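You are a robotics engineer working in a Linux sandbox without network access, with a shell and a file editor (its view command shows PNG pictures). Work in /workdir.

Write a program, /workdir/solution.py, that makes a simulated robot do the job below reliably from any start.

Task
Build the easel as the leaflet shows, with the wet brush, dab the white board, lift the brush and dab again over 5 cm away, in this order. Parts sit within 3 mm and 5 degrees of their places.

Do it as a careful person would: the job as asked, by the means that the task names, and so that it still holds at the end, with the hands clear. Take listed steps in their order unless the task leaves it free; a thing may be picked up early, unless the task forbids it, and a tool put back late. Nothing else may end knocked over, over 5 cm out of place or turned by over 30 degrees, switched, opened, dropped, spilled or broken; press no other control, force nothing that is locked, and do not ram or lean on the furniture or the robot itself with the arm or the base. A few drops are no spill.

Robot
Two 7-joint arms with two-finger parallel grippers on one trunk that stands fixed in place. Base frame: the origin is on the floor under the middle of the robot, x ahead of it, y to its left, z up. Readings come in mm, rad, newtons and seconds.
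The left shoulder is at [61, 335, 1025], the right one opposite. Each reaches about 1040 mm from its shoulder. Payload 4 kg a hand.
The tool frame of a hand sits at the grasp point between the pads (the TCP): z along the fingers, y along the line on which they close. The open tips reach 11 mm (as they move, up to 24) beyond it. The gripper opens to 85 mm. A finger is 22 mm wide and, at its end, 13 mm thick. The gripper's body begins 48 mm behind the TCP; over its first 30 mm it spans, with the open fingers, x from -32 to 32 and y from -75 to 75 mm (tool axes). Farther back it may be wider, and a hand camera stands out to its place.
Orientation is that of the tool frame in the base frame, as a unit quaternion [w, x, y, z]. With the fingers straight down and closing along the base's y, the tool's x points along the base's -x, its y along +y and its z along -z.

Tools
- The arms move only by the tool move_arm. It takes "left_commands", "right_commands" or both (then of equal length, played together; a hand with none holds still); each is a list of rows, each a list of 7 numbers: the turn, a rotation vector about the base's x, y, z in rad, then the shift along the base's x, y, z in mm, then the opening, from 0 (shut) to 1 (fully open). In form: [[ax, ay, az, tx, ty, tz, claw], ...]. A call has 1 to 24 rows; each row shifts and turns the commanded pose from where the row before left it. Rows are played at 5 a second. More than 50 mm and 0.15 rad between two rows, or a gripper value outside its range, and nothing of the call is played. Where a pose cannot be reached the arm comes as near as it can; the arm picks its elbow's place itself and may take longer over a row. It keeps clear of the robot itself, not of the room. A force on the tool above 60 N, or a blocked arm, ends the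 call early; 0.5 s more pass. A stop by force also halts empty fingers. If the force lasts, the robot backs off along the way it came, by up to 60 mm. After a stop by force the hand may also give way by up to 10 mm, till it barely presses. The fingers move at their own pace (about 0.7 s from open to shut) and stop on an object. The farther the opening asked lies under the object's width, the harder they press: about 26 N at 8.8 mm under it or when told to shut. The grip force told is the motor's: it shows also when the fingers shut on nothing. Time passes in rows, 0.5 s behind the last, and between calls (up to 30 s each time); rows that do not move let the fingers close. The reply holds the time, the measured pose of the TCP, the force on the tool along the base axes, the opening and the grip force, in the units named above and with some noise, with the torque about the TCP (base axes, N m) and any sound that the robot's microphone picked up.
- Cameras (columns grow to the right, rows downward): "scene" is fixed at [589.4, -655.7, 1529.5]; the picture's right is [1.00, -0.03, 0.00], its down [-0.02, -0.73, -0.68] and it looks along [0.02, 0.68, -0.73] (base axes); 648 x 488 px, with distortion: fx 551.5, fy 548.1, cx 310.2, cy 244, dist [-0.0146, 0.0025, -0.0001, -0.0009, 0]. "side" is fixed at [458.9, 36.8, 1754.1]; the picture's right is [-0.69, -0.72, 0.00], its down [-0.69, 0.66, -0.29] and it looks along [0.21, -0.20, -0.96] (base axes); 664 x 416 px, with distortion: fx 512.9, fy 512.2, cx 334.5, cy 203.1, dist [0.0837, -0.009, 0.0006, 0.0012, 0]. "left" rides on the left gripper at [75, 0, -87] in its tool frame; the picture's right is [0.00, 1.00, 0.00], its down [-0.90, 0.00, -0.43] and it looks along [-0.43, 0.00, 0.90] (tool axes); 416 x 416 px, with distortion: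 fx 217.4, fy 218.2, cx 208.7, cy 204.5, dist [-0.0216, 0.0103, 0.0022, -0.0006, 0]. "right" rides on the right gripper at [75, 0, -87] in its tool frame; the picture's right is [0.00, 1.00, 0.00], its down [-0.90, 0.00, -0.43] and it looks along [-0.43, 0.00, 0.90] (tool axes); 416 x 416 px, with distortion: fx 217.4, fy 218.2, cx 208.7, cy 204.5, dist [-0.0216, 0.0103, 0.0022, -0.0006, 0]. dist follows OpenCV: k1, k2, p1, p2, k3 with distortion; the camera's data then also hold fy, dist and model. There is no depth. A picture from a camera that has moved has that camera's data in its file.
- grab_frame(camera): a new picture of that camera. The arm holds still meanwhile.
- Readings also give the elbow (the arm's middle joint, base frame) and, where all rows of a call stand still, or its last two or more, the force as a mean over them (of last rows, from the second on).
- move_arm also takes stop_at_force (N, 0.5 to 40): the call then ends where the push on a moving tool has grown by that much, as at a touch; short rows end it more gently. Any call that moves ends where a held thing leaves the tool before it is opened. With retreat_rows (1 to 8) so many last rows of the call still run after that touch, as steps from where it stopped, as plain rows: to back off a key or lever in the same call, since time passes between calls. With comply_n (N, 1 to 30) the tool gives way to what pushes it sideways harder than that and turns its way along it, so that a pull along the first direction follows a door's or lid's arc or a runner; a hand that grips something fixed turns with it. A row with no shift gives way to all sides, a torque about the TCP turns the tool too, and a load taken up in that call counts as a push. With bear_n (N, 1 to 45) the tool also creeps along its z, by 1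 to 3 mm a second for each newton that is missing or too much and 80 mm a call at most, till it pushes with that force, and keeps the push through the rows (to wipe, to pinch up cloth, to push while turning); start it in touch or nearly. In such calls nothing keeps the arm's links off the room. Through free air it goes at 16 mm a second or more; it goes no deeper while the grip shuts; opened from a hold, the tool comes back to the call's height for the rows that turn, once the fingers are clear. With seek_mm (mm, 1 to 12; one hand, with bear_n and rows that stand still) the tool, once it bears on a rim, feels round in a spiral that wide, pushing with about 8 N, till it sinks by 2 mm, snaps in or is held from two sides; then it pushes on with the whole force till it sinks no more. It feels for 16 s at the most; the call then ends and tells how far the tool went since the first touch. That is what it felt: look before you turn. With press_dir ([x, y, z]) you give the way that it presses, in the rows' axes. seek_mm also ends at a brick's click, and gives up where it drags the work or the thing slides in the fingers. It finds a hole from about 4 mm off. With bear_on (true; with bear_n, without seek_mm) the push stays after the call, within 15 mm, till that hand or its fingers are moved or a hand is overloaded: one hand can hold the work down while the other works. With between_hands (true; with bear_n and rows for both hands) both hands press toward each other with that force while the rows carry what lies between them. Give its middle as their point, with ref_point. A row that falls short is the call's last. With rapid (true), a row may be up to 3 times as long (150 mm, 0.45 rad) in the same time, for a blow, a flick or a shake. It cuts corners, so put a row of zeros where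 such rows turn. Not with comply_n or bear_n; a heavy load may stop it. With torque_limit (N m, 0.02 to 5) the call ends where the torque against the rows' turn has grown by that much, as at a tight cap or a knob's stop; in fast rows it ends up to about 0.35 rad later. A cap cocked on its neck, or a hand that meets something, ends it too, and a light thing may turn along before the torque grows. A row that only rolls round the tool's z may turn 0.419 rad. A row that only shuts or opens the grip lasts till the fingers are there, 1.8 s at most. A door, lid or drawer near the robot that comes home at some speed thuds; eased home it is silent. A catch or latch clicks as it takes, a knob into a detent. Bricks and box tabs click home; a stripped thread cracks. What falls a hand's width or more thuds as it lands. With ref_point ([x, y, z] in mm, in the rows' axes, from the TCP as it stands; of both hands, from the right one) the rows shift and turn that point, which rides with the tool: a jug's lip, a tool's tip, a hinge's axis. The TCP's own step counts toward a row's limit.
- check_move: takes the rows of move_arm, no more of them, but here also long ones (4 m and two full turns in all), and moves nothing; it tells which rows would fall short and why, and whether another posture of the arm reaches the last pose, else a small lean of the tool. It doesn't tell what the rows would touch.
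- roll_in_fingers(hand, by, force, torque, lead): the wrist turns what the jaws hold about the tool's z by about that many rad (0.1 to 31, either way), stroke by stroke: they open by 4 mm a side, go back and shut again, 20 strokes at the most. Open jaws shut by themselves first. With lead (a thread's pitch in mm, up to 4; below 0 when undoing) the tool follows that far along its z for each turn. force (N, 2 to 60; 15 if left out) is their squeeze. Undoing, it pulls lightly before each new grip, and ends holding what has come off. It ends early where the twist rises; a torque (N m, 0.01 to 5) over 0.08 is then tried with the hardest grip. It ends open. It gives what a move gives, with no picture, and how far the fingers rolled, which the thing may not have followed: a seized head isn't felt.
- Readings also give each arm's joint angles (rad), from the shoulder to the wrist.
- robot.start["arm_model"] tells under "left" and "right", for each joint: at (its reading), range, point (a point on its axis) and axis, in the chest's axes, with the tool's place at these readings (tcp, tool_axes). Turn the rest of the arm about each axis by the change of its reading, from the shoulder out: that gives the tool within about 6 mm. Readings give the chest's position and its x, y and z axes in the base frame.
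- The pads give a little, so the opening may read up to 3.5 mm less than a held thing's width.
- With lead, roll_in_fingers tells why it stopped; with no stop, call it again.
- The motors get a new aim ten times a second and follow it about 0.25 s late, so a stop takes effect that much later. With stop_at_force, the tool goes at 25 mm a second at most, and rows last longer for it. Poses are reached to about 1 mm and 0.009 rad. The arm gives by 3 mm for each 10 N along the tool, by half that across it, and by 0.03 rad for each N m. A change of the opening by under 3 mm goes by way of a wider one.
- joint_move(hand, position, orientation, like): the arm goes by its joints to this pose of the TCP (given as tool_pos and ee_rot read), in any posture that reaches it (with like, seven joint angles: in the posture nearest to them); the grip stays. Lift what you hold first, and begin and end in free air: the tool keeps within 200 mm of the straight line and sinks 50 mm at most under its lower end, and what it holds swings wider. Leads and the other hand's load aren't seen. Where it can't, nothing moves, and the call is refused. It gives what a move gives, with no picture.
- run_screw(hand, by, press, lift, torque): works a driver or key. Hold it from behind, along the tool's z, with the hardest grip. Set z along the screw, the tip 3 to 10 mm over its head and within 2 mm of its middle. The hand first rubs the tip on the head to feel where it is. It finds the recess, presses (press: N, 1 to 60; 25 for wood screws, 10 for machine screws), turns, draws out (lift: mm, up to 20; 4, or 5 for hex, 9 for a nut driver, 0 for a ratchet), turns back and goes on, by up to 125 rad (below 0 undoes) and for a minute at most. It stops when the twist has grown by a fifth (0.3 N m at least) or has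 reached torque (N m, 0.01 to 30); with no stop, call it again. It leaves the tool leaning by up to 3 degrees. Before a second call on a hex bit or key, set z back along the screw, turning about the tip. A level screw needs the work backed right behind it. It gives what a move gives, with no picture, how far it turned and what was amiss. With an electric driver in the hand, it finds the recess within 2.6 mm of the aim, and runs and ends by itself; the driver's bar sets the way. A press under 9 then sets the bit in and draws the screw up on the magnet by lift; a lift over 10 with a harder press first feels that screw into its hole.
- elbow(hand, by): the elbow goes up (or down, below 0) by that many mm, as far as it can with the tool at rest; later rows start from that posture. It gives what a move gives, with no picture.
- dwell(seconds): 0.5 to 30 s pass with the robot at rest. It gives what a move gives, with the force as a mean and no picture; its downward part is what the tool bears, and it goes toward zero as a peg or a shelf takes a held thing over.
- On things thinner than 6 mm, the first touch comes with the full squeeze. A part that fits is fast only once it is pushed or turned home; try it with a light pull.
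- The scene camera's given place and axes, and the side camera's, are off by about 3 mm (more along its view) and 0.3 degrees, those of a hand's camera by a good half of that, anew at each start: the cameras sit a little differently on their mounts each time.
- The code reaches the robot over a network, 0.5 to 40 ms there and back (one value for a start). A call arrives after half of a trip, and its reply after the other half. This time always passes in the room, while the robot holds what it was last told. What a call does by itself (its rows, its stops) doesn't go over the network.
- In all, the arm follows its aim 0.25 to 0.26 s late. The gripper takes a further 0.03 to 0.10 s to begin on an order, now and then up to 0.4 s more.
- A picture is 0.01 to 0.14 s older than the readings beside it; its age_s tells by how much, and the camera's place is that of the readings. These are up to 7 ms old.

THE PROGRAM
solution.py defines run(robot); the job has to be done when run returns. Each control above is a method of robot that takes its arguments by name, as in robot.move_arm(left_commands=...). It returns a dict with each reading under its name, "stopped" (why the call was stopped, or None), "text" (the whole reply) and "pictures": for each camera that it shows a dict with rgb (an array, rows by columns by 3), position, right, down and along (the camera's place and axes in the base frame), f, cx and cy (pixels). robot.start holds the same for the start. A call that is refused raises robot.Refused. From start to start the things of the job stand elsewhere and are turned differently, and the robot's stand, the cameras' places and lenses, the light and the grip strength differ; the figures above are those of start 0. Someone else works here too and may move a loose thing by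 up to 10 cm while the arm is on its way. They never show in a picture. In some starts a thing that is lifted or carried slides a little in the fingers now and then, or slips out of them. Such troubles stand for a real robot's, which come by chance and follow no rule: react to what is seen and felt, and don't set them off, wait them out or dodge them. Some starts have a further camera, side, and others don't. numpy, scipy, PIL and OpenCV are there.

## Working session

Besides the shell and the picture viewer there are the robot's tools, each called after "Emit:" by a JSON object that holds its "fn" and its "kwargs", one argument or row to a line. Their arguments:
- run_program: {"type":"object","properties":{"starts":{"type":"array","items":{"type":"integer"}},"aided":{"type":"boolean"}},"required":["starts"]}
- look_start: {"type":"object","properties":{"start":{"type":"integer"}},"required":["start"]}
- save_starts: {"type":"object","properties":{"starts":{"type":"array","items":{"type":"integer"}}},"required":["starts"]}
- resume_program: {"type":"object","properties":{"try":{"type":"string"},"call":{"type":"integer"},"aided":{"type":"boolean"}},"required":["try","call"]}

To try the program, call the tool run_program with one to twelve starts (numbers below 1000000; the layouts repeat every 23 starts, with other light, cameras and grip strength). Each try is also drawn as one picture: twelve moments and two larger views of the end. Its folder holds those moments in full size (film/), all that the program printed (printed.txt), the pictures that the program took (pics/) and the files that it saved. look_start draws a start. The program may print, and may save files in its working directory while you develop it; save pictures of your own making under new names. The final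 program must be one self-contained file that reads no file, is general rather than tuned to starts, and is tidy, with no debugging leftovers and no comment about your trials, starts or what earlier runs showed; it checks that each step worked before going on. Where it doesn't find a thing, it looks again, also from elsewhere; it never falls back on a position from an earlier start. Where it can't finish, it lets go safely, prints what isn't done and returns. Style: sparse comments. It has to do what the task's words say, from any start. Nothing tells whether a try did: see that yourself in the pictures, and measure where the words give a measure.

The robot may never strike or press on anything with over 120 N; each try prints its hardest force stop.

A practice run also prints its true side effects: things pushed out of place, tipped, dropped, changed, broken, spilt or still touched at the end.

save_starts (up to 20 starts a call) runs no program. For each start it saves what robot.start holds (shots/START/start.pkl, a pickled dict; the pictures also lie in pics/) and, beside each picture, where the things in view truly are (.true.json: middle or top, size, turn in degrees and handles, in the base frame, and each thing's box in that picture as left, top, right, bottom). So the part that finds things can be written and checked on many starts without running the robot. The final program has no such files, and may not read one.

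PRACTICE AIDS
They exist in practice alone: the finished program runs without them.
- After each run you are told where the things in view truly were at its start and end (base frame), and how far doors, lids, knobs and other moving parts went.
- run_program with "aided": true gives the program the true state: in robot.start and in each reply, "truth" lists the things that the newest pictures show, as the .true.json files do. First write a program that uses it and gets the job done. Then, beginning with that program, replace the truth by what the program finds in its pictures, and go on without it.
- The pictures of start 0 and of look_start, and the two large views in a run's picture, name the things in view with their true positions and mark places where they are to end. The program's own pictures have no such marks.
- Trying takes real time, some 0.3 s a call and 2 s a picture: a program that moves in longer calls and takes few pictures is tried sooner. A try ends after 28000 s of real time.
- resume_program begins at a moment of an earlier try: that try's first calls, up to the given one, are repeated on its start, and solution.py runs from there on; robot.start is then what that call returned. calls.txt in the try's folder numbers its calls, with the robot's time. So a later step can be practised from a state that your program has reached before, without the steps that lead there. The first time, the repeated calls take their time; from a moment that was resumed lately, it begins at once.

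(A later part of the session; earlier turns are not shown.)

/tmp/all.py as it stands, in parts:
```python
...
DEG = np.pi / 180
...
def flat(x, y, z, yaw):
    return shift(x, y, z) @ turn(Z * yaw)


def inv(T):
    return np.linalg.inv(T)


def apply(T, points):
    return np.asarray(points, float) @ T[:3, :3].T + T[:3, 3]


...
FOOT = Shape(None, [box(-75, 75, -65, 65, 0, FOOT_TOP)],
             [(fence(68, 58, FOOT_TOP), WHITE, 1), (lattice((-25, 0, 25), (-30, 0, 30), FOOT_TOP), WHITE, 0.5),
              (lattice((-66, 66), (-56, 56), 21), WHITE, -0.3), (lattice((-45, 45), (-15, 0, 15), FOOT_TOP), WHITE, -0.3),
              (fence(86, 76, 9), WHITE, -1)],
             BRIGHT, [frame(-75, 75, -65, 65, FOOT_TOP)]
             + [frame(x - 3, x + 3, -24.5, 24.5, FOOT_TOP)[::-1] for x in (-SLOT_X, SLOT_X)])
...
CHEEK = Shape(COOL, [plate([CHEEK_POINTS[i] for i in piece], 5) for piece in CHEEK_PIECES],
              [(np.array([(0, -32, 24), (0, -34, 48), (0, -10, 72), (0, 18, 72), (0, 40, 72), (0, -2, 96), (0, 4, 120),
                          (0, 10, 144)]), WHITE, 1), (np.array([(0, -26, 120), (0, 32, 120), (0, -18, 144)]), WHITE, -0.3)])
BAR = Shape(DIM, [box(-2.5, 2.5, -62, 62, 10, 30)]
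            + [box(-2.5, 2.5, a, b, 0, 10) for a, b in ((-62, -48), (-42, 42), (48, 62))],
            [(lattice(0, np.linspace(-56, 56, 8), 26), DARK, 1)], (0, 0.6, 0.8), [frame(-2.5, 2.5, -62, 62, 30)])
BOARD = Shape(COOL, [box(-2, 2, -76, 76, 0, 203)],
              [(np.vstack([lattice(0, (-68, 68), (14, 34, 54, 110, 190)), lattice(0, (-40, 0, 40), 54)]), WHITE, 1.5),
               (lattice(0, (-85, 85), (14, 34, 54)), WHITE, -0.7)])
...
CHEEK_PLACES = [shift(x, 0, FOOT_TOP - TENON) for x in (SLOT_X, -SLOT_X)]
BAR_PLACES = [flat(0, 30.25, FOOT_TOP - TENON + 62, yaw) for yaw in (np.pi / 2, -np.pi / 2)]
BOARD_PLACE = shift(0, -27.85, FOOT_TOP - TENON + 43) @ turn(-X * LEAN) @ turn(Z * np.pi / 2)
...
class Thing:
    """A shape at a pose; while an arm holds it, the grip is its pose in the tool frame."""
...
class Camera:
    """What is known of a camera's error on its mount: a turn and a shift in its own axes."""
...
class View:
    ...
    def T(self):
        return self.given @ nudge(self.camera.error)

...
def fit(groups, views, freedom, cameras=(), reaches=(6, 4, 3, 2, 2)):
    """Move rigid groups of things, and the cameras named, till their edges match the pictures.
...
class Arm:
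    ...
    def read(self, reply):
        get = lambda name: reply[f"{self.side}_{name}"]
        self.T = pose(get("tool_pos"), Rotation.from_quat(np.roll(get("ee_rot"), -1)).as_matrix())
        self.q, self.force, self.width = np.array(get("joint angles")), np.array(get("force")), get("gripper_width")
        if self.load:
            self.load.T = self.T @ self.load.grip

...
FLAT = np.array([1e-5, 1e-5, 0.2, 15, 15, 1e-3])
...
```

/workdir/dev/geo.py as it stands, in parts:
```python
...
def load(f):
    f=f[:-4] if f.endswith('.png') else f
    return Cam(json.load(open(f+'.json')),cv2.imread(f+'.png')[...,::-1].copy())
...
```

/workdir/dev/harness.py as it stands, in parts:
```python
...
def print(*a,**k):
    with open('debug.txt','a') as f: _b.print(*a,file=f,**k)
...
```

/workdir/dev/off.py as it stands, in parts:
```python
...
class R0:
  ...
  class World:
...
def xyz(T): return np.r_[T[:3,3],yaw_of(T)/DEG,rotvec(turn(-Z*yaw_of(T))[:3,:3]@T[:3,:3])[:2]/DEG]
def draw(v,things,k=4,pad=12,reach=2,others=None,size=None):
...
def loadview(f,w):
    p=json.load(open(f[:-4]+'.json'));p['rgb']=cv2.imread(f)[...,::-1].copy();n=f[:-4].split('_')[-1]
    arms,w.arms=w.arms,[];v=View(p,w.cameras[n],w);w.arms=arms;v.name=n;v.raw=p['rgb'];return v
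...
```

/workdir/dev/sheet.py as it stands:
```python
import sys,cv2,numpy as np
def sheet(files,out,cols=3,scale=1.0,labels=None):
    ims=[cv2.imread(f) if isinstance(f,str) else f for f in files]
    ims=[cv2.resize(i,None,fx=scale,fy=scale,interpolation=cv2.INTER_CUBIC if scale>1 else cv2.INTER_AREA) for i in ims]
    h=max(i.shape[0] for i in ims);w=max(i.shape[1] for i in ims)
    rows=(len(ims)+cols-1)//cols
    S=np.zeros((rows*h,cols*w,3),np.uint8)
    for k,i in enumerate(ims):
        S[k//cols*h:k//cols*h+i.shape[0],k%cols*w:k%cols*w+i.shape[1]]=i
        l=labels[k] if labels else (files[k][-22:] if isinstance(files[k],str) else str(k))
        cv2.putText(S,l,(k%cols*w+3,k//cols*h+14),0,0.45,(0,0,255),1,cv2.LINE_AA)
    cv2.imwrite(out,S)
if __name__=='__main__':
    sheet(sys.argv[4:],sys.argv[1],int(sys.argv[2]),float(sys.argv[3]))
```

Emit:
{"fn": "run_program", "kwargs": {
  "starts": [100,101,102,103,104,105,106,107,108,109,110,111]
}}

```text
start 100: the program ran to its end; ended at 651 s after 313 calls; force stops 0; side effects: none; picture: runs/043_start100/film.png
truly, at the start (base frame, mm): easel foot middle [695.0, -32.0, 752.0], turned -178.0 degrees; easel cheek middle [613.0, 175.0, 827.0], turned -90.0 degrees; easel cheek middle [613.0, 133.0, 827.0], turned -90.0 degrees; cross bar middle [613.0, 91.0, 764.0], turned 0.0 degrees; white board middle [823.0, -279.0, 848.0], turned -126.0 degrees; wet brush middle [555.0, -250.0, 768.0], turned -98.0 degrees; brush rest middle [555.0, -250.0, 755.0], turned -98.0 degrees; easel parts holder middle [612.0, 133.0, 749.0], turned -90.0 degrees; mixing slab middle [695.0, -245.0, 746.0], turned -90.0 degrees
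truly, at the end (base frame, mm): easel foot middle [573.0, -60.0, 752.0], turned -89.0 degrees; easel cheek middle [574.0, -15.0, 828.0], turned -89.0 degrees; easel cheek middle [575.0, -105.0, 828.0], turned -89.0 degrees; cross bar middle [603.0, -60.0, 824.0], turned -89.0 degrees; white board middle [572.0, -60.0, 888.0], turned -90.0 degrees; wet brush middle [556.0, -250.0, 768.0], turned -97.0 degrees; mini canvas middle [600.0, 385.0, 748.0], turned -85.0 degrees; grey joint bracket middle [575.0, -535.0, 756.0], turned -90.0 degrees; arm turntable middle [590.0, -645.0, 753.0], turned -90.0 degrees; grey joint bracket middle [575.0, -450.0, 756.0], turned -90.0 degrees; paint set middle [710.0, 375.0, 749.0], turned -94.0 degrees; blue servo middle [685.0, -555.0, 760.0], turned -90.0 degrees

start 101: the program ran to its end; ended at 873 s after 412 calls; force stops 0; side effects: none; picture: runs/043_start101/film.png
truly, at the start (base frame, mm): easel foot middle [689.0, -33.0, 752.0], turned 85.0 degrees; easel cheek middle [675.0, 214.0, 827.0], turned -97.0 degrees; easel cheek middle [670.0, 172.0, 827.0], turned -97.0 degrees; cross bar middle [664.0, 131.0, 764.0], turned -7.0 degrees; white board middle [854.0, -189.0, 848.0], turned -93.0 degrees; wet brush middle [621.0, -265.0, 768.0], turned -72.0 degrees; easel parts holder middle [669.0, 172.0, 749.0], turned -97.0 degrees; mini canvas middle [650.0, 385.0, 748.0], turned -85.0 degrees; brush rest middle [621.0, -265.0, 755.0], turned -72.0 degrees; paint set middle [760.0, 375.0, 749.0], turned -94.0 degrees
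truly, at the end (base frame, mm): easel foot middle [624.0, -27.0, 752.0], turned -95.0 degrees; easel cheek middle [630.0, 18.0, 828.0], turned -95.0 degrees; easel cheek middle [622.0, -72.0, 828.0], turned -95.0 degrees; cross bar middle [654.0, -29.0, 824.0], turned -95.0 degrees; white board middle [624.0, -26.0, 888.0], turned -95.0 degrees; wet brush middle [621.0, -267.0, 768.0], turned -73.0 degrees; mini canvas middle [650.0, 385.0, 748.0], turned -85.0 degrees; grey joint bracket middle [625.0, -535.0, 756.0], turned -90.0 degrees; arm turntable middle [640.0, -645.0, 753.0], turned -90.0 degrees; grey joint bracket middle [625.0, -450.0, 756.0], turned -90.0 degrees

start 102: the program ran to its end; ended at 712 s after 323 calls; force stops 0; side effects: none; picture: runs/043_start102/film.png
truly, at the start (base frame, mm): easel foot middle [654.0, 18.0, 752.0], turned 90.0 degrees; easel cheek middle [695.0, 248.0, 827.0], turned -106.0 degrees; easel cheek middle [683.0, 208.0, 827.0], turned -106.0 degrees; cross bar middle [670.0, 168.0, 764.0], turned -16.0 degrees; white board middle [806.0, -225.0, 848.0], turned -108.0 degrees; wet brush middle [561.0, -133.0, 768.0], turned -94.0 degrees; brush rest middle [561.0, -133.0, 755.0], turned -94.0 degrees; grey joint bracket middle [575.0, -400.0, 756.0], turned -90.0 degrees; mixing slab middle [695.0, -195.0, 746.0], turned -90.0 degrees
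truly, at the end (base frame, mm): easel foot middle [583.0, 32.0, 752.0], turned -103.0 degrees; easel cheek middle [594.0, 76.0, 828.0], turned -103.0 degrees; easel cheek middle [573.0, -12.0, 828.0], turned -103.0 degrees; cross bar middle [612.0, 25.0, 824.0], turned -103.0 degrees; white board middle [582.0, 31.0, 888.0], turned -103.0 degrees; wet brush middle [560.0, -134.0, 768.0], turned -95.0 degrees; grey joint bracket middle [575.0, -485.0, 756.0], turned -90.0 degrees; grey joint bracket middle [575.0, -400.0, 756.0], turned -90.0 degrees; arm turntable middle [590.0, -595.0, 753.0], turned -90.0 degrees; blue servo middle [685.0, -505.0, 760.0], turned -90.0 degrees; blue servo middle [685.0, -415.0, 760.0], turned -90.0 degrees; blue servo middle [705.0, -595.0, 760.0], turned -90.0 degrees; mini canvas middle [600.0, 435.0, 748.0], turned -85.0 degrees; short link middle [794.0, -480.0, 781.0], turned -90.0 degrees; long link middle [794.0, -415.0, 790.0], turned -90.0 degrees

start 103: the program ran to its end; ended at 666 s after 303 calls; force stops 0; side effects: none; picture: runs/043_start103/film.png
truly, at the start (base frame, mm): easel foot middle [624.0, 18.0, 752.0], turned -60.0 degrees; easel cheek middle [647.0, 268.0, 827.0], turned -113.0 degrees; easel cheek middle [630.0, 229.0, 827.0], turned -113.0 degrees; cross bar middle [613.0, 191.0, 764.0], turned -23.0 degrees; white board middle [818.0, -227.0, 848.0], turned -112.0 degrees; wet brush middle [558.0, -230.0, 768.0], turned -61.0 degrees; brush rest middle [558.0, -230.0, 755.0], turned -61.0 degrees; mini canvas middle [600.0, 435.0, 748.0], turned -85.0 degrees; grey joint bracket middle [575.0, -400.0, 756.0], turned -90.0 degrees; mixing slab middle [695.0,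 -195.0, 746.0], turned -90.0 degrees
truly, at the end (base frame, mm): easel foot middle [576.0, 16.0, 752.0], turned -100.0 degrees; easel cheek middle [586.0, 60.0, 828.0], turned -100.0 degrees; easel cheek middle [570.0, -29.0, 828.0], turned -100.0 degrees; cross bar middle [606.0, 11.0, 824.0], turned -100.0 degrees; white board middle [575.0, 15.0, 888.0], turned -100.0 degrees; wet brush middle [558.0, -230.0, 768.0], turned -61.0 degrees; grey joint bracket middle [575.0, -485.0, 756.0], turned -90.0 degrees; grey joint bracket middle [575.0, -400.0, 756.0], turned -90.0 degrees; mini canvas middle [600.0, 435.0, 748.0], turned -85.0 degrees; arm turntable middle [590.0, -595.0, 753.0], turned -90.0 degrees; blue servo middle [685.0, -505.0, 760.0], turned -90.0 degrees; blue servo middle [685.0, -415.0, 760.0], turned -90.0 degrees; blue servo middle [705.0, -595.0, 760.0], turned -90.0 degrees; paint set middle [710.0, 425.0, 749.0], turned -94.0 degrees; brush rest middle [558.0, -230.0, 755.0], turned -61.0 degrees; short link middle [794.0, -480.0, 781.0], turned -90.0 degrees

start 104: the program ran to its end; ended at 729 s after 391 calls; force stops 0; side effects: none; picture: runs/043_start104/film.png
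truly, at the start (base frame, mm): easel foot middle [694.0, 66.0, 752.0], turned 71.0 degrees; easel cheek middle [707.0, 313.0, 827.0], turned -73.0 degrees; easel cheek middle [719.0, 272.0, 827.0], turned -73.0 degrees; cross bar middle [730.0, 232.0, 764.0], turned 17.0 degrees; white board middle [893.0, -163.0, 848.0], turned -55.0 degrees; wet brush middle [620.0, -173.0, 768.0], turned -91.0 degrees; easel parts holder middle [718.0, 272.0, 749.0], turned -73.0 degrees; brush rest middle [620.0, -173.0, 755.0], turned -91.0 degrees; mini canvas middle [650.0, 485.0, 748.0], turned -85.0 degrees; paint set middle [760.0, 475.0, 749.0], turned -94.0 degrees; grey joint bracket middle [625.0, -350.0, 756.0], turned -90.0 degrees
truly, at the end (base frame, mm): easel foot middle [618.0, 63.0, 752.0], turned -95.0 degrees; easel cheek middle [624.0, 108.0, 828.0], turned -95.0 degrees; easel cheek middle [615.0, 18.0, 828.0], turned -95.0 degrees; cross bar middle [648.0, 60.0, 824.0], turned 85.0 degrees; white board middle [617.0, 62.0, 888.0], turned -95.0 degrees; wet brush middle [619.0, -174.0, 768.0], turned -92.0 degrees; grey joint bracket middle [625.0, -435.0, 756.0], turned -90.0 degrees; arm turntable middle [640.0, -545.0, 753.0], turned -90.0 degrees; mini canvas middle [650.0, 485.0, 748.0], turned -85.0 degrees; grey joint bracket middle [625.0, -350.0, 756.0], turned -90.0 degrees; blue servo middle [735.0, -455.0, 760.0], turned -90.0 degrees; blue servo middle [755.0, -545.0, 760.0], turned -90.0 degrees; blue servo middle [735.0, -365.0, 760.0], turned -90.0 degrees; paint set middle [760.0, 475.0, 749.0], turned -94.0 degrees

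start 105: the program ran to its end; ended at 799 s after 389 calls; force stops 0; side effects: none; picture: runs/043_start105/film.png
truly, at the start (base frame, mm): easel foot middle [653.0, 14.0, 752.0], turned -8.0 degrees; easel cheek middle [612.0, 243.0, 827.0], turned -88.0 degrees; easel cheek middle [613.0, 201.0, 827.0], turned -88.0 degrees; cross bar middle [614.0, 159.0, 764.0], turned 2.0 degrees; white board middle [829.0, -160.0, 848.0], turned -85.0 degrees; wet brush middle [578.0, -180.0, 768.0], turned -83.0 degrees; easel parts holder middle [612.0, 200.0, 749.0], turned -88.0 degrees; mini canvas middle [600.0, 435.0, 748.0], turned -85.0 degrees; brush rest middle [578.0, -180.0, 755.0], turned -83.0 degrees; paint set middle [710.0, 425.0, 749.0], turned -94.0 degrees; mixing slab middle [695.0, -195.0, 746.0], turned -90.0 degrees
truly, at the end (base frame, mm): easel foot middle [580.0, 0.0, 752.0], turned -98.0 degrees; easel cheek middle [587.0, 44.0, 828.0], turned -98.0 degrees; easel cheek middle [575.0, -46.0, 828.0], turned -97.0 degrees; cross bar middle [610.0, -5.0, 824.0], turned 82.0 degrees; white board middle [579.0, -3.0, 888.0], turned -98.0 degrees; wet brush middle [578.0, -182.0, 768.0], turned -83.0 degrees; arm turntable middle [590.0, -595.0, 753.0], turned -90.0 degrees; grey joint bracket middle [575.0, -485.0, 756.0], turned -90.0 degrees; mini canvas middle [600.0, 435.0, 748.0], turned -85.0 degrees; grey joint bracket middle [575.0, -400.0, 756.0], turned -90.0 degrees; blue servo middle [685.0, -505.0, 760.0], turned -90.0 degrees; blue servo middle [705.0, -595.0, 760.0], turned -90.0 degrees; paint set middle [710.0, 425.0, 749.0], turned -94.0 degrees; test stand middle [640.0, -816.0, 841.0], turned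 -90.0 degrees; blue servo middle [685.0, -415.0, 760.0], turned -90.0 degrees

start 106: the program ran to its end; ended at 719 s after 335 calls; force stops 0; side effects: none; picture: runs/043_start106/film.png
truly, at the start (base frame, mm): easel foot middle [657.0, 137.0, 752.0], turned 91.0 degrees; easel cheek middle [630.0, 342.0, 827.0], turned -79.0 degrees; easel cheek middle [638.0, 301.0, 827.0], turned -79.0 degrees; cross bar middle [645.0, 259.0, 764.0], turned 11.0 degrees; white board middle [816.0, 36.0, 848.0], turned -93.0 degrees; wet brush middle [592.0, -51.0, 768.0], turned -80.0 degrees; easel parts holder middle [637.0, 301.0, 749.0], turned -79.0 degrees; mini canvas middle [600.0, 535.0, 748.0], turned -85.0 degrees; brush rest middle [592.0, -51.0, 755.0], turned -80.0 degrees; paint set middle [710.0, 525.0, 749.0], turned -94.0 degrees
truly, at the end (base frame, mm): easel foot middle [648.0, 98.0, 752.0], turned -104.0 degrees; easel cheek middle [660.0, 144.0, 828.0], turned -104.0 degrees; easel cheek middle [639.0, 57.0, 828.0], turned -104.0 degrees; cross bar middle [677.0, 93.0, 824.0], turned 77.0 degrees; white board middle [647.0, 102.0, 888.0], turned -102.0 degrees; wet brush middle [592.0, -54.0, 768.0], turned -81.0 degrees; mini canvas middle [600.0, 535.0, 748.0], turned -85.0 degrees; arm turntable middle [590.0, -495.0, 753.0], turned -90.0 degrees; test stand middle [640.0, -716.0, 841.0], turned -90.0 degrees; grey joint bracket middle [575.0, -385.0, 756.0], turned -90.0 degrees; paint set middle [710.0, 525.0, 749.0], turned -94.0 degrees; blue servo middle [705.0, -495.0, 760.0], turned -90.0 degrees; easel parts holder middle [637.0, 302.0, 749.0], turned -79.0 degrees; blue servo middle [685.0, -405.0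, 760.0], turned -90.0 degrees; grey joint bracket middle [575.0, -300.0, 756.0], turned -90.0 degrees

start 107: the program ran to its end; ended at 807 s after 423 calls; force stops 0; side effects: none; picture: runs/043_start107/film.png
truly, at the start (base frame, mm): easel foot middle [713.0, -129.0, 752.0], turned 80.0 degrees; easel cheek middle [701.0, 158.0, 827.0], turned -76.0 degrees; easel cheek middle [711.0, 118.0, 827.0], turned -76.0 degrees; cross bar middle [720.0, 77.0, 764.0], turned 14.0 degrees; white board middle [847.0, -246.0, 848.0], turned -93.0 degrees; wet brush middle [570.0, -186.0, 768.0], turned -77.0 degrees; brush rest middle [570.0, -186.0, 755.0], turned -77.0 degrees; mixing slab middle [695.0, -295.0, 746.0], turned -90.0 degrees; grey joint bracket middle [575.0, -500.0, 756.0], turned -90.0 degrees; mini canvas middle [600.0, 335.0, 748.0], turned -85.0 degrees; easel parts holder middle [710.0, 117.0, 749.0], turned -76.0 degrees; blue servo middle [685.0, -515.0, 760.0], turned -90.0 degrees; grey joint bracket middle [575.0, -585.0, 756.0], turned -90.0 degrees
truly, at the end (base frame, mm): easel foot middle [572.0, -9.0, 752.0], turned -88.0 degrees; easel cheek middle [572.0, 37.0, 828.0], turned -88.0 degrees; easel cheek middle [575.0, -54.0, 828.0], turned -88.0 degrees; cross bar middle [602.0, -8.0, 824.0], turned 92.0 degrees; white board middle [571.0, -9.0, 888.0], turned -88.0 degrees; wet brush middle [571.0, -189.0, 768.0], turned -77.0 degrees; grey joint bracket middle [575.0, -500.0, 756.0], turned -90.0 degrees; grey joint bracket middle [575.0, -585.0, 756.0], turned -90.0 degrees; blue servo middle [685.0, -515.0, 760.0], turned -90.0 degrees; mini canvas middle [600.0, 335.0, 748.0], turned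 -85.0 degrees; arm turntable middle [590.0, -695.0, 753.0], turned -90.0 degrees; blue servo middle [685.0, -605.0, 760.0], turned -90.0 degrees; long link middle [794.0, -515.0, 790.0], turned -90.0 degrees; blue servo middle [705.0, -695.0, 760.0], turned -90.0 degrees; paint set middle [710.0, 325.0, 749.0], turned -94.0 degrees; mixing slab middle [695.0, -295.0, 746.0], turned -90.0 degrees

start 108: the program ran to its end; ended at 587 s after 290 calls; force stops 0; side effects: none; picture: runs/043_start108/film.png
truly, at the start (base frame, mm): easel foot middle [641.0, 61.0, 752.0], turned -105.0 degrees; easel cheek middle [655.0, 303.0, 827.0], turned -87.0 degrees; easel cheek middle [657.0, 261.0, 827.0], turned -87.0 degrees; cross bar middle [658.0, 219.0, 764.0], turned 3.0 degrees; white board middle [831.0, -15.0, 848.0], turned -56.0 degrees; wet brush middle [603.0, -136.0, 768.0], turned -100.0 degrees; easel parts holder middle [656.0, 261.0, 749.0], turned -87.0 degrees; mini canvas middle [650.0, 485.0, 748.0], turned -85.0 degrees; brush rest middle [603.0, -136.0, 755.0], turned -100.0 degrees; paint set middle [760.0, 475.0, 749.0], turned -94.0 degrees; mixing slab middle [745.0, -145.0, 746.0], turned -90.0 degrees; grey joint bracket middle [625.0, -350.0, 756.0], turned -90.0 degrees
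truly, at the end (base frame, mm): easel foot middle [623.0, 61.0, 752.0], turned -96.0 degrees; easel cheek middle [629.0, 106.0, 828.0], turned -96.0 degrees; easel cheek middle [619.0, 16.0, 828.0], turned -96.0 degrees; cross bar middle [653.0, 58.0, 824.0], turned 83.0 degrees; white board middle [622.0, 61.0, 888.0], turned -97.0 degrees; wet brush middle [603.0, -136.0, 768.0], turned -100.0 degrees; grey joint bracket middle [625.0, -435.0, 756.0], turned -90.0 degrees; arm turntable middle [640.0, -545.0, 753.0], turned -90.0 degrees; mini canvas middle [650.0, 485.0, 748.0], turned -85.0 degrees; grey joint bracket middle [625.0, -350.0, 756.0], turned -90.0 degrees; blue servo middle [735.0, -455.0, 760.0], turned -90.0 degrees; blue servo middle [755.0, -545.0, 760.0], turned -90.0 degrees; blue servo middle [735.0, -365.0, 760.0], turned -90.0 degrees; paint set middle [760.0, 475.0, 749.0], turned -94.0 degrees; easel parts holder middle [656.0, 261.0, 749.0], turned -87.0 degrees

start 109: the program ran to its end; ended at 645 s after 301 calls; force stops 0; side effects: none; picture: runs/043_start109/film.png
truly, at the start (base frame, mm): easel foot middle [668.0, -32.0, 752.0], turned -97.0 degrees; easel cheek middle [673.0, 188.0, 827.0], turned -117.0 degrees; easel cheek middle [655.0, 150.0, 827.0], turned -117.0 degrees; cross bar middle [635.0, 113.0, 764.0], turned -27.0 degrees; white board middle [819.0, -271.0, 848.0], turned -74.0 degrees; wet brush middle [570.0, -257.0, 768.0], turned -97.0 degrees; brush rest middle [570.0, -257.0, 755.0], turned -97.0 degrees; mixing slab middle [695.0, -245.0, 746.0], turned -90.0 degrees; grey joint bracket middle [575.0, -450.0, 756.0], turned -90.0 degrees; blue servo middle [685.0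, -465.0, 760.0], turned -90.0 degrees; white board holder middle [819.0, -271.0, 765.0], turned -74.0 degrees; grey joint bracket middle [575.0, -535.0, 756.0], turned -90.0 degrees
truly, at the end (base frame, mm): easel foot middle [579.0, -43.0, 752.0], turned -98.0 degrees; easel cheek middle [586.0, 2.0, 828.0], turned -98.0 degrees; easel cheek middle [574.0, -88.0, 828.0], turned -98.0 degrees; cross bar middle [609.0, -47.0, 824.0], turned -98.0 degrees; white board middle [578.0, -43.0, 888.0], turned -98.0 degrees; wet brush middle [569.0, -257.0, 768.0], turned -97.0 degrees; grey joint bracket middle [575.0, -535.0, 756.0], turned -90.0 degrees; arm turntable middle [590.0, -645.0, 753.0], turned -90.0 degrees; grey joint bracket middle [575.0, -450.0, 756.0], turned -90.0 degrees; mini canvas middle [600.0, 385.0, 748.0], turned -85.0 degrees; blue servo middle [685.0, -555.0, 760.0], turned -90.0 degrees; blue servo middle [705.0, -645.0, 760.0], turned -90.0 degrees; paint set middle [710.0, 375.0, 749.0], turned -94.0 degrees; test stand middle [640.0, -866.0, 841.0], turned -90.0 degrees; short link middle [794.0, -530.0, 781.0], turned -90.0 degrees

start 110: the program ran to its end; ended at 755 s after 356 calls; force stops 0; side effects: none; picture: runs/043_start110/film.png
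truly, at the start (base frame, mm): easel foot middle [705.0, -46.0, 752.0], turned 49.0 degrees; easel cheek middle [609.0, 214.0, 827.0], turned -106.0 degrees; easel cheek middle [597.0, 173.0, 827.0], turned -106.0 degrees; cross bar middle [585.0, 133.0, 764.0], turned -16.0 degrees; white board middle [850.0, -281.0, 848.0], turned -111.0 degrees; wet brush middle [595.0, -284.0, 768.0], turned -92.0 degrees; brush rest middle [595.0, -284.0, 755.0], turned -92.0 degrees; grey joint bracket middle [575.0, -450.0, 756.0], turned -90.0 degrees; mixing slab middle [695.0, -245.0, 746.0], turned -90.0 degrees; easel parts holder middle [596.0, 173.0, 749.0], turned -106.0 degrees; blue servo middle [685.0, -465.0, 760.0], turned -90.0 degrees; grey joint bracket middle [575.0, -535.0, 756.0], turned -90.0 degrees; blue servo middle [685.0, -555.0, 760.0], turned -90.0 degrees; long link middle [794.0, -465.0, 790.0], turned -90.0 degrees; mini canvas middle [600.0, 385.0, 748.0], turned -85.0 degrees
truly, at the end (base frame, mm): easel foot middle [575.0, -26.0, 752.0], turned -97.0 degrees; easel cheek middle [581.0, 19.0, 828.0], turned -97.0 degrees; easel cheek middle [570.0, -71.0, 828.0], turned -97.0 degrees; cross bar middle [604.0, -29.0, 824.0], turned -97.0 degrees; white board middle [574.0, -26.0, 888.0], turned -97.0 degrees; wet brush middle [595.0, -285.0, 768.0], turned -92.0 degrees; grey joint bracket middle [575.0, -535.0, 756.0], turned -90.0 degrees; grey joint bracket middle [575.0, -450.0, 756.0], turned -90.0 degrees; mini canvas middle [600.0, 385.0, 748.0], turned -85.0 degrees; arm turntable middle [590.0, -645.0, 753.0], turned -90.0 degrees; blue servo middle [685.0, -465.0, 760.0], turned -90.0 degrees; blue servo middle [685.0, -555.0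, 760.0], turned -90.0 degrees; brush rest middle [595.0, -284.0, 755.0], turned -92.0 degrees; blue servo middle [705.0, -645.0, 760.0], turned -90.0 degrees; paint set middle [710.0, 375.0, 749.0], turned -94.0 degrees; long link middle [794.0, -465.0, 790.0], turned -90.0 degrees

start 111: the program ran to its end; ended at 681 s after 325 calls; force stops 0; side effects: none; picture: runs/043_start111/film.png
truly, at the start (base frame, mm): easel foot middle [695.0, 70.0, 752.0], turned 159.0 degrees; easel cheek middle [585.0, 319.0, 827.0], turned -65.0 degrees; easel cheek middle [603.0, 281.0, 827.0], turned -65.0 degrees; cross bar middle [620.0, 242.0, 764.0], turned 25.0 degrees; white board middle [844.0, -113.0, 848.0], turned -100.0 degrees; wet brush middle [542.0, -117.0, 768.0], turned -81.0 degrees; easel parts holder middle [602.0, 280.0, 749.0], turned -65.0 degrees; brush rest middle [542.0, -117.0, 755.0], turned -81.0 degrees; grey joint bracket middle [575.0, -300.0, 756.0], turned -90.0 degrees; mini canvas middle [600.0, 535.0, 748.0], turned -85.0 degrees; mixing slab middle [695.0, -95.0, 746.0], turned -90.0 degrees
truly, at the end (base frame, mm): easel foot middle [618.0, 72.0, 752.0], turned -102.0 degrees; easel cheek middle [629.0, 117.0, 828.0], turned -102.0 degrees; easel cheek middle [609.0, 28.0, 828.0], turned -102.0 degrees; cross bar middle [647.0, 66.0, 824.0], turned 78.0 degrees; white board middle [617.0, 75.0, 888.0], turned -102.0 degrees; wet brush middle [541.0, -118.0, 768.0], turned -81.0 degrees; mini canvas middle [600.0, 535.0, 748.0], turned -85.0 degrees; arm turntable middle [590.0, -495.0, 753.0], turned -90.0 degrees; test stand middle [640.0, -716.0, 841.0], turned -90.0 degrees; grey joint bracket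 middle [575.0, -385.0, 756.0], turned -90.0 degrees; paint set middle [710.0, 525.0, 749.0], turned -94.0 degrees; blue servo middle [705.0, -495.0, 760.0], turned -90.0 degrees; easel parts holder middle [601.0, 281.0, 749.0], turned -65.0 degrees; blue servo middle [685.0, -405.0, 760.0], turned -90.0 degrees; grey joint bracket middle [575.0, -300.0, 756.0], turned -90.0 degrees
```

```bash
cd /workdir; for r in runs/043_*; do echo "$r: $(cat $r/printed.txt | head -c 400)"; done; cat dev/fin.py; ls runs/043_start106 runs/043_start106/pics | head -20; tail -80 runs/043_start106/calls.txt | cut -c1-150 | head -100
```

```text
runs/043_start100: 
runs/043_start101: 
runs/043_start102: 
runs/043_start103: 
runs/043_start104: 
runs/043_start105: 
runs/043_start106: 
runs/043_start107: 
runs/043_start108: 
runs/043_start109: 
runs/043_start110: 
runs/043_start111: 
# true end poses of the parts in the foot's frame: fin.py RUN...
exec(open('/workdir/dev/off.py').read())
for d in [d for run in sys.argv[1:] for d in sorted(glob.glob(f"/workdir/runs/{run}*"))]:
    log=pickle.load(open(d+'/log.pkl','rb'));L={}
    for c,k,r in log:
        tr={}
        for t in r.get('truth',[]): tr.setdefault(t['name'],[]).append(t)
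        if 'easel foot' in tr and 'white board' in tr and 'cross bar' in tr and len(tr.get('easel cheek',[]))==2: L=tr
    if not L: continue
    f=L['easel foot'][0];F=flat(*f['centre'][:2],740,f['yaw']*DEG)
    print(d.split('/')[-1],*[f"{n[-5:]} {apply(inv(F),t['centre']).round(1)} {t['yaw']-f['yaw']:.0f} {t['tilt']}" for n in('easel cheek','cross bar','white board') for t in L[n]])
runs/043_start106:
calls.txt
film
film.png
pics
printed.txt
solution.py

runs/043_start106/pics:
000_left.json
000_left.png
000_right.json
000_right.png
000_scene.json
000_scene.png
000_side.json
000_side.png
007_scene.json
007_scene.png
008_side.json
256 570.1 s move_arm
257 570.2 s grab_frame
258 570.2 s grab_frame
259 573.0 s move_arm
260 576.8 s move_arm
261 576.8 s grab_frame
262 576.9 s grab_frame
263 578.0 s move_arm
264 580.3 s move_arm
265 580.3 s grab_frame
266 580.4 s grab_frame
267 581.5 s grab_frame
268 581.5 s grab_frame
269 587.3 s move_arm
270 587.3 s grab_frame
271 591.4 s move_arm
272 595.7 s move_arm
273 595.7 s grab_frame
274 599.8 s move_arm
275 604.1 s move_arm
276 604.1 s grab_frame
277 608.2 s move_arm
278 612.2 s move_arm
279 618.0 s move_arm
280 618.8 s move_arm
281 622.6 s move_arm
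282 622.6 s grab_frame
283 622.9 s grab_frame
284 623.0 s grab_frame
285 624.8 s move_arm
286 627.3 s move_arm
287 628.5 s move_arm
288 630.9 s move_arm
289 631.0 s grab_frame
290 631.0 s grab_frame
291 631.1 s grab_frame
292 631.2 s grab_frame
293 644.0 s move_arm
294 649.1 s move_arm
295 649.1 s grab_frame
296 649.2 s grab_frame
297 651.2 s move_arm
298 653.5 s move_arm
299 654.9 s move_arm
300 654.9 s grab_frame
301 658.9 s move_arm
302 658.9 s grab_frame
303 659.0 s grab_frame
304 661.0 s move_arm
305 663.4 s move_arm
306 664.7 s move_arm
307 664.7 s grab_frame
308 669.8 s move_arm
309 677.5 s move_arm
310 677.5 s grab_frame
311 677.6 s grab_frame
312 677.7 s grab_frame
313 679.2 s move_arm
314 679.2 s grab_frame
315 679.3 s grab_frame
316 679.4 s grab_frame
317 682.0 s move_arm
318 684.0 s move_arm
319 684.0 s grab_frame
320 684.1 s grab_frame
321 684.2 s grab_frame
322 685.4 s move_arm
323 687.0 s move_arm
324 687.0 s grab_frame
325 687.1 s grab_frame
326 687.2 s grab_frame
327 689.4 s elbow
328 693.1 s move_arm
329 698.1 s move_arm
330 702.0 s move_arm
331 702.0 s grab_frame
332 705.7 s move_arm
333 714.0 s move_arm
334 714.0 s grab_frame
335 718.6 s move_arm
```

View /workdir/runs/043_start106/film.png

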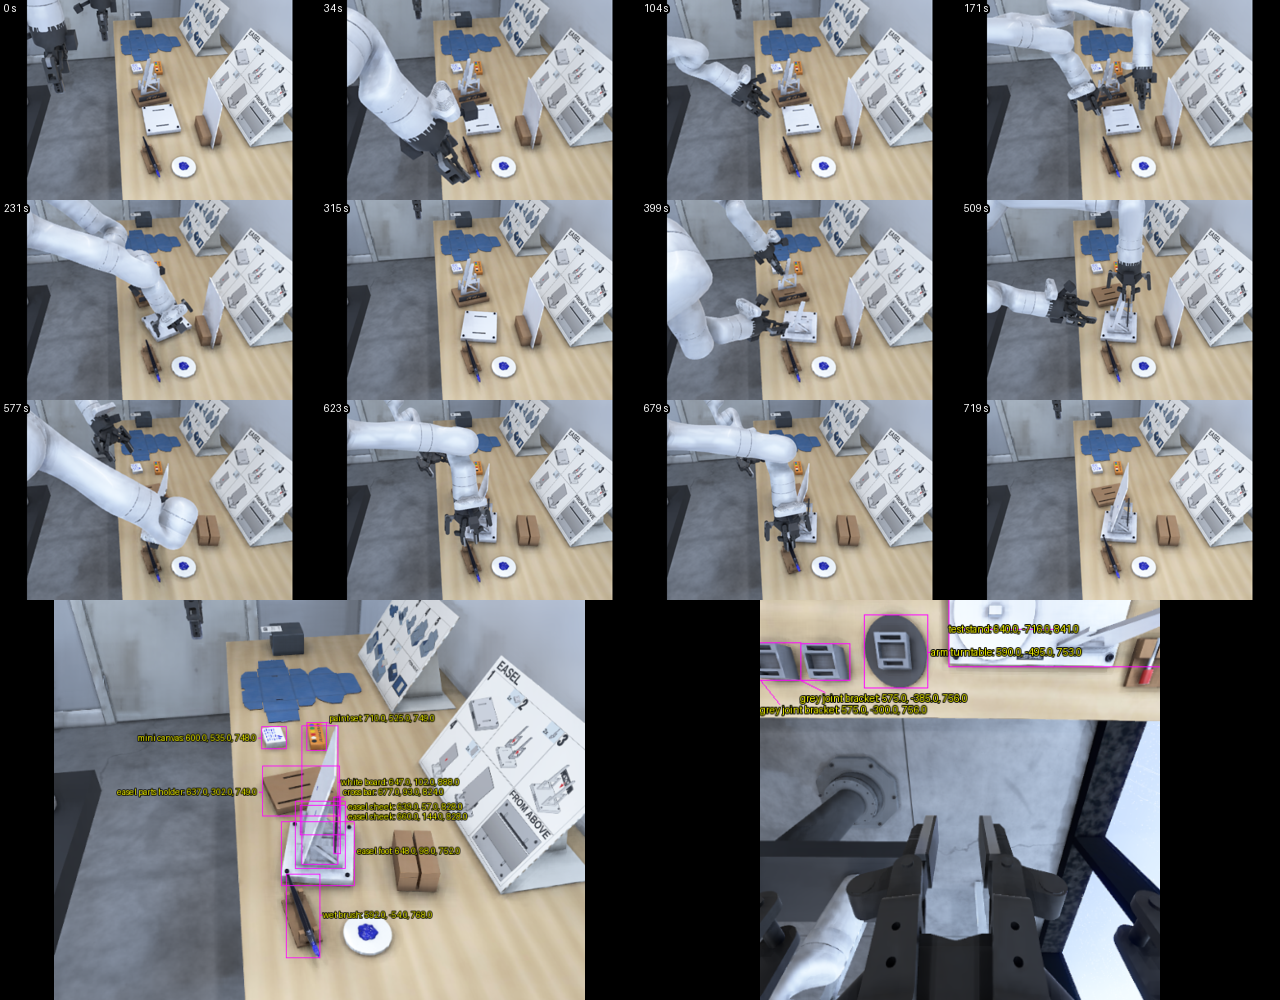

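```bash
cd /workdir; cat > dev/remeasure.py <<'E'
# re-measure the easel's parts in a run's own pictures: remeasure.py RUN footx footy yaw from
exec(open('/workdir/dev/off.py').read())
run=glob.glob('/workdir/runs/'+sys.argv[1]+'*')[0];fx,fy,fyaw=map(float,sys.argv[2:5]);lo=int(sys.argv[5])
w=World(R0(pickle.load(open('/workdir/shots/0/start.pkl','rb'))));w.cameras['side']=Camera(.3,3);w.edge=480
files=sorted(f for f in glob.glob(run+'/pics/*.png') if f[-8:] in('left.png','ight.png'));num=lambda f:int(os.path.basename(f)[:3])
foot=Thing('foot',FOOT,flat(fx,fy,740,fyaw*DEG));w.things=[foot]
V=[];
for f in files:
    if num(f)>=lo: v=loadview(f,w);v.i=num(f);V.append(v)
parts=[Thing('c+',CHEEK,foot.T@CHEEK_PLACES[0]),Thing('c-',CHEEK,foot.T@CHEEK_PLACES[1]),Thing('bar',BAR,foot.T@BAR_PLACES[0]),Thing('board',BOARD,foot.T@BOARD_PLACE)]
places=CHEEK_PLACES+[BAR_PLACES[0],BOARD_PLACE];w.things+=parts
for v in V:
    foot.T=flat(fx,fy,740,fyaw*DEG);v.camera=Camera(.3,2)
    for p,pl in zip(parts,places): p.T=foot.T@pl
    s=fit([[foot]],[v],FLAT/1e4,[v.camera],reaches=(8,5,3,2,2));n=np.sum(foot.matches,0)[0]
    if n<40: continue
    o=f'{v.i} {v.name[0]} foot {s:.2f}/{n:.0f}'
    for p,pl in zip(parts,places):
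        s=fit([[p]],[v],np.array([.05,.05,.05,3,3,3]),reaches=(5,3,2,2));n=np.sum(p.matches,0)[0]
        if n>25: o+=f' | {p.name} {s:.2f}/{n:.0f} {(apply(inv(foot.T)@p.T,p.shape.centre)-apply(pl,p.shape.centre)).round(1)}'
    print(o)
E
python dev/remeasure.py 043_start106 648 98 -104 225
```

```text
227 l foot 0.94/110
239 l foot 0.91/90 | c- 0.71/30 [ 0.8 -0.5  0.6]
246 l foot 0.91/71
247 r foot 0.99/110 | board 0.23/25 [2.7 0.1 2.3]
252 l foot 0.85/95 | c+ 0.32/31 [ 1.  -0.1  1.2]
253 r foot 0.98/109
261 l foot 0.81/87 | bar 0.52/61 [ 0.7 -0.3  0.6]
262 r foot 0.98/110
265 l foot 0.88/86 | bar 0.76/93 [ 0.6 -0.1  1.1]
266 r foot 0.99/110 | board 0.22/25 [ 2.9 -0.6  2. ]
270 l foot 1.00/72
278 r foot 0.79/106 | c+ 0.82/56 [0.8 0.4 0.6] | c- 0.71/75 [ 1.7 -0.5  0.1] | bar 0.98/108 [ 0.6 -0.1  0.3]
283 l foot 0.97/110
284 r foot 0.83/88 | c+ 0.69/25 [ 0.4 -0.4  0.5] | c- 0.82/68 [ 2.2 -0.5  0.8] | bar 0.90/115 [1.7 0.8 1.6]
289 l foot 0.98/112 | board 0.23/40 [ 3.4  1.7 -0.6]
290 r foot 0.71/99 | c+ 0.82/60 [ 0.4 -0.2  0.8] | c- 0.59/28 [ 0.6 -0.5 -0. ] | bar 0.80/90 [-0.2 -0.3 -0. ]
294 l foot 0.98/111 | board 0.88/152 [ 1.5 -1.9  1.5]
295 r foot 0.75/103 | c+ 0.71/58 [ 0.8 -0.4  1. ] | c- 0.74/28 [-0.2 -0.7  0.1] | bar 0.68/63 [-0.5 -0.5  0.3] | board 0.59/31 [1.2 0.2 0.4]
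298 l foot 0.98/111 | board 0.86/147 [ 1.4 -0.3  1.1]
299 r foot 0.78/115 | c+ 0.77/58 [ 0.7 -0.2  0.4] | c- 0.81/48 [-0.1 -0.6  0.4] | bar 0.88/95 [-0.2 -0.5  0.1] | board 0.86/58 [-0.3  0.6 -0.6]
303 r foot 0.87/107
306 r foot 0.87/107
309 r foot 0.70/87 | c+ 0.75/27 [-0.7 -0.6  0.4]
316 r foot 0.53/70 | bar 0.67/36 [-0.6 -0.5  0. ]
323 l foot 0.94/117 | board 0.80/121 [1.  0.7 0.9]
324 r foot 0.41/44
329 l foot 0.94/117 | board 0.75/112 [ 0.6 -0.   1.1]
330 r foot 0.90/68 | board 0.91/60 [-0.3 -0.2  0.3]
334 l foot 0.95/118 | board 0.78/119 [2.  0.8 1. ]
336 l foot 0.88/109 | board 0.49/75 [2.1 0.1 0.9]
337 r foot 0.91/69 | board 0.97/65 [1.2 0.8 0.6]
342 l foot 0.96/119 | board 0.60/90 [ 0.4 -0.2  1.1]
347 r foot 0.40/45
361 r foot 0.54/67 | bar 0.63/40 [-2.2 -0.6  0.7]
366 l foot 0.95/116 | c- 0.58/25 [-1.4  1.  -0.5] | bar 0.92/31 [-0.7  0.4 -0.3] | board 0.83/93 [-0.4  0.6  0.2]
369 r foot 0.93/110 | board 0.61/71 [-1.1 -1.3  3.4]
```

```bash
cd /workdir; cat > dev/remeasure.py <<'E'
# re-measure the easel's parts in a run's own pictures: remeasure.py RUN footx footy yaw from  groups...
exec(open('/workdir/dev/off.py').read())
run=glob.glob('/workdir/runs/'+sys.argv[1]+'*')[0];fx,fy,fyaw=map(float,sys.argv[2:5]);lo=int(sys.argv[5])
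w=World(R0(pickle.load(open('/workdir/shots/0/start.pkl','rb'))));w.cameras['side']=Camera(.3,3);w.edge=480
files=sorted(f for f in glob.glob(run+'/pics/*.png') if f[-8:] in('left.png','ight.png'));num=lambda f:int(os.path.basename(f)[:3])
foot=Thing('foot',FOOT,flat(fx,fy,740,fyaw*DEG));w.things=[foot]
V=[];
for f in files:
    if num(f)>=lo: v=loadview(f,w);v.i=num(f);V.append(v)
fit([[foot]],V,FLAT/(1,1,10,10,10,1),[w.cameras['left'],w.cameras['right']]);F=foot.T;print(xyz(F),w.cameras['left'].error,w.cameras['right'].error)
parts=[Thing('c+',CHEEK,foot.T@CHEEK_PLACES[0]),Thing('c-',CHEEK,foot.T@CHEEK_PLACES[1]),Thing('bar',BAR,foot.T@BAR_PLACES[0]),Thing('board',BOARD,foot.T@BOARD_PLACE)]
places=CHEEK_PLACES+[BAR_PLACES[0],BOARD_PLACE];w.things+=parts
groups=[]
for v in V:
    if groups and v.i-groups[-1][-1].i<=(1 if v.i<V[-1].i else 4): groups[-1].append(v)
    else: groups.append([v])
for vs in groups:
    foot.T=F
    for p,pl in zip(parts,places): p.T=foot.T@pl
    s=fit([[foot]],vs,FLAT,reaches=(5,3,2,2));n=np.sum(foot.matches,0)[0]
    if n<40: continue
    o=f'{[v.i for v in vs]} foot {s:.2f}/{n:.0f} {xyz(inv(F)@foot.T)[[0,1,3]].round(1)}'
    for p,pl in zip(parts,places):
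        s=fit([[p]],vs,np.array([.05,.05,.05,4,4,2]),reaches=(5,3,2,2));n=np.sum(p.matches,0)[0]
        if n>25 and s>.4: o+=f' | {p.name} {s:.2f}/{n:.0f} {(apply(inv(F)@p.T,p.shape.centre)-apply(pl,p.shape.centre)).round(1)}'
    print(o)
if len(sys.argv)>6:
    for p,pl in zip(parts,places): p.T=F@pl
    foot.T=F;ims=[draw(v,w.things,size=620) for v in V if str(v.i) in sys.argv[6:]]
    cv2.imwrite('/workdir/out/p.png',np.hstack([cv2.copyMakeBorder(i,0,640-i.shape[0],0,0,0) for i in ims]))
E
python dev/remeasure.py 043_start106 648 98 -104 200 366 369; python - <<'E'
import json,glob
print(json.load(open(sorted(glob.glob('/workdir/runs/043_start106/pics/*.json'))[-1])).keys())
E
```

```text
[ 647.48   98.18  740.   -103.6    -0.      0.  ] [-0.    0.   -0.   -1.17 -0.82  2.15] [-0.    0.    0.    1.35 -0.1  -0.59]
[200] foot 0.97/75 [0.4 0.2 0.1]
[206, 207] foot 0.90/193 [0.3 0.3 0.1]
[212, 213] foot 0.68/124 [ 0.9  0.2 -0.3]
[218, 219] foot 0.85/182 [-0.2 -0.  -0. ] | c+ 0.72/47 [-0.4  0.2  1.4]
[222, 223] foot 0.79/148 [ 0.8  0.2 -0.1]
[227] foot 0.94/110 [ 0.5 -0.1 -0.1]
[239] foot 0.91/88 [-0.2  0.1  0. ] | c- 0.71/30 [ 0.6 -0.2  0.4]
[246, 247] foot 0.95/180 [-0.2 -0.2  0. ] | c- 0.67/32 [ 0.4 -0.2  0.5]
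[252, 253] foot 0.90/207 [-0.2  0.   0. ]
[261, 262] foot 0.89/194 [ 0.1  0.  -0.1] | c- 0.75/34 [0.4 0.1 0.5] | bar 0.52/61 [ 0.8 -0.2  0.1]
[265, 266] foot 0.97/194 [-0.3  0.1  0. ] | bar 0.84/34 [ 0.7 -0.3 -0.1]
[270] foot 1.00/72 [0.5 0.  0. ]
[278] foot 0.80/107 [ 0.6  0.3 -0.1] | c+ 0.82/56 [1.2 0.3 0.3] | c- 0.71/76 [ 1.8 -0.2  0. ] | bar 0.98/108 [1.1 0.  0.2]
[283, 284] foot 0.90/198 [ 0.1  0.2 -0.1] | c+ 0.65/32 [ 0.1 -0.8 -0.1] | c- 0.80/72 [ 0.9 -1.2 -0.1] | bar 0.91/117 [2.2 0.9 1.4]
[289, 290] foot 0.84/211 [-0.1 -0.1 -0. ] | c+ 0.78/66 [ 0.4 -0.5  0.4] | c- 0.59/37 [-0.3 -0.5 -0.4] | bar 0.77/88 [-0.  -0.5 -0.2]
[294, 295] foot 0.86/213 [-0.1  0.   0.1] | c+ 0.68/64 [ 0.3 -0.3  0.4] | c- 0.75/39 [-0.6 -0.5 -0.1] | bar 0.69/64 [-0.7 -0.3 -0.1] | board 0.84/189 [ 1.1 -1.2  0.5]
[298, 299] foot 0.86/227 [-0.1 -0.  -0. ] | c+ 0.75/65 [ 1.1 -0.4  0.2] | c- 0.79/56 [-0.7 -0.5  0.1] | bar 0.88/95 [ 0.  -0.5 -0. ] | board 0.86/204 [0.7 0.  0.6]
[303] foot 0.75/93 [ 0.5 -0.4 -0.1]
[306] foot 0.78/97 [ 0.1  0.2 -0.1] | c+ 0.76/28 [-0.1 -0.   0.4]
[309] foot 0.80/99 [-0.3  0.1 -0.1] | c+ 0.75/28 [-0.5 -0.2  0.4]
[316] foot 0.54/70 [ 0.4  0.2 -0.2] | bar 0.67/35 [-0.3 -0.2 -0.1]
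[323, 324] foot 0.70/161 [ 0.3  0.  -0. ] | c+ 0.50/30 [ 0.7 -0.   0.5] | board 0.77/124 [1.3 1.5 0.2]
[329, 330] foot 0.93/186 [-0.1  0.   0. ] | board 0.79/172 [0.2 0.1 0.6]
[334] foot 0.96/118 [0.2 0.3 0.1] | board 0.78/118 [2.5 2.1 0.1]
[336, 337] foot 0.88/175 [-0.3 -0.1 -0. ] | board 0.65/143 [1.5 0.5 0.5]
[342] foot 0.96/118 [0.2 0.3 0.1] | board 0.61/92 [0.9 1.1 0.1]
[347] foot 0.40/45 [-0.1  0.1  0. ]
[361] foot 0.55/67 [ 0.2  0.1 -0.3] | bar 0.63/41 [-2.4 -0.2  0.2]
[366, 369] foot 0.85/206 [ 0.2  0.2 -0.1] | c+ 0.81/37 [-2.   0.1  0.6] | c- 0.67/41 [-1.6  1.2 -0.7] | bar 0.88/54 [-2.  -0.1  1. ] | board 0.87/198 [-2.9 -0.5  1. ]
dict_keys(['position', 'right', 'down', 'along', 'f', 'cx', 'cy', 'fy', 'dist', 'model', 'age_s'])
```

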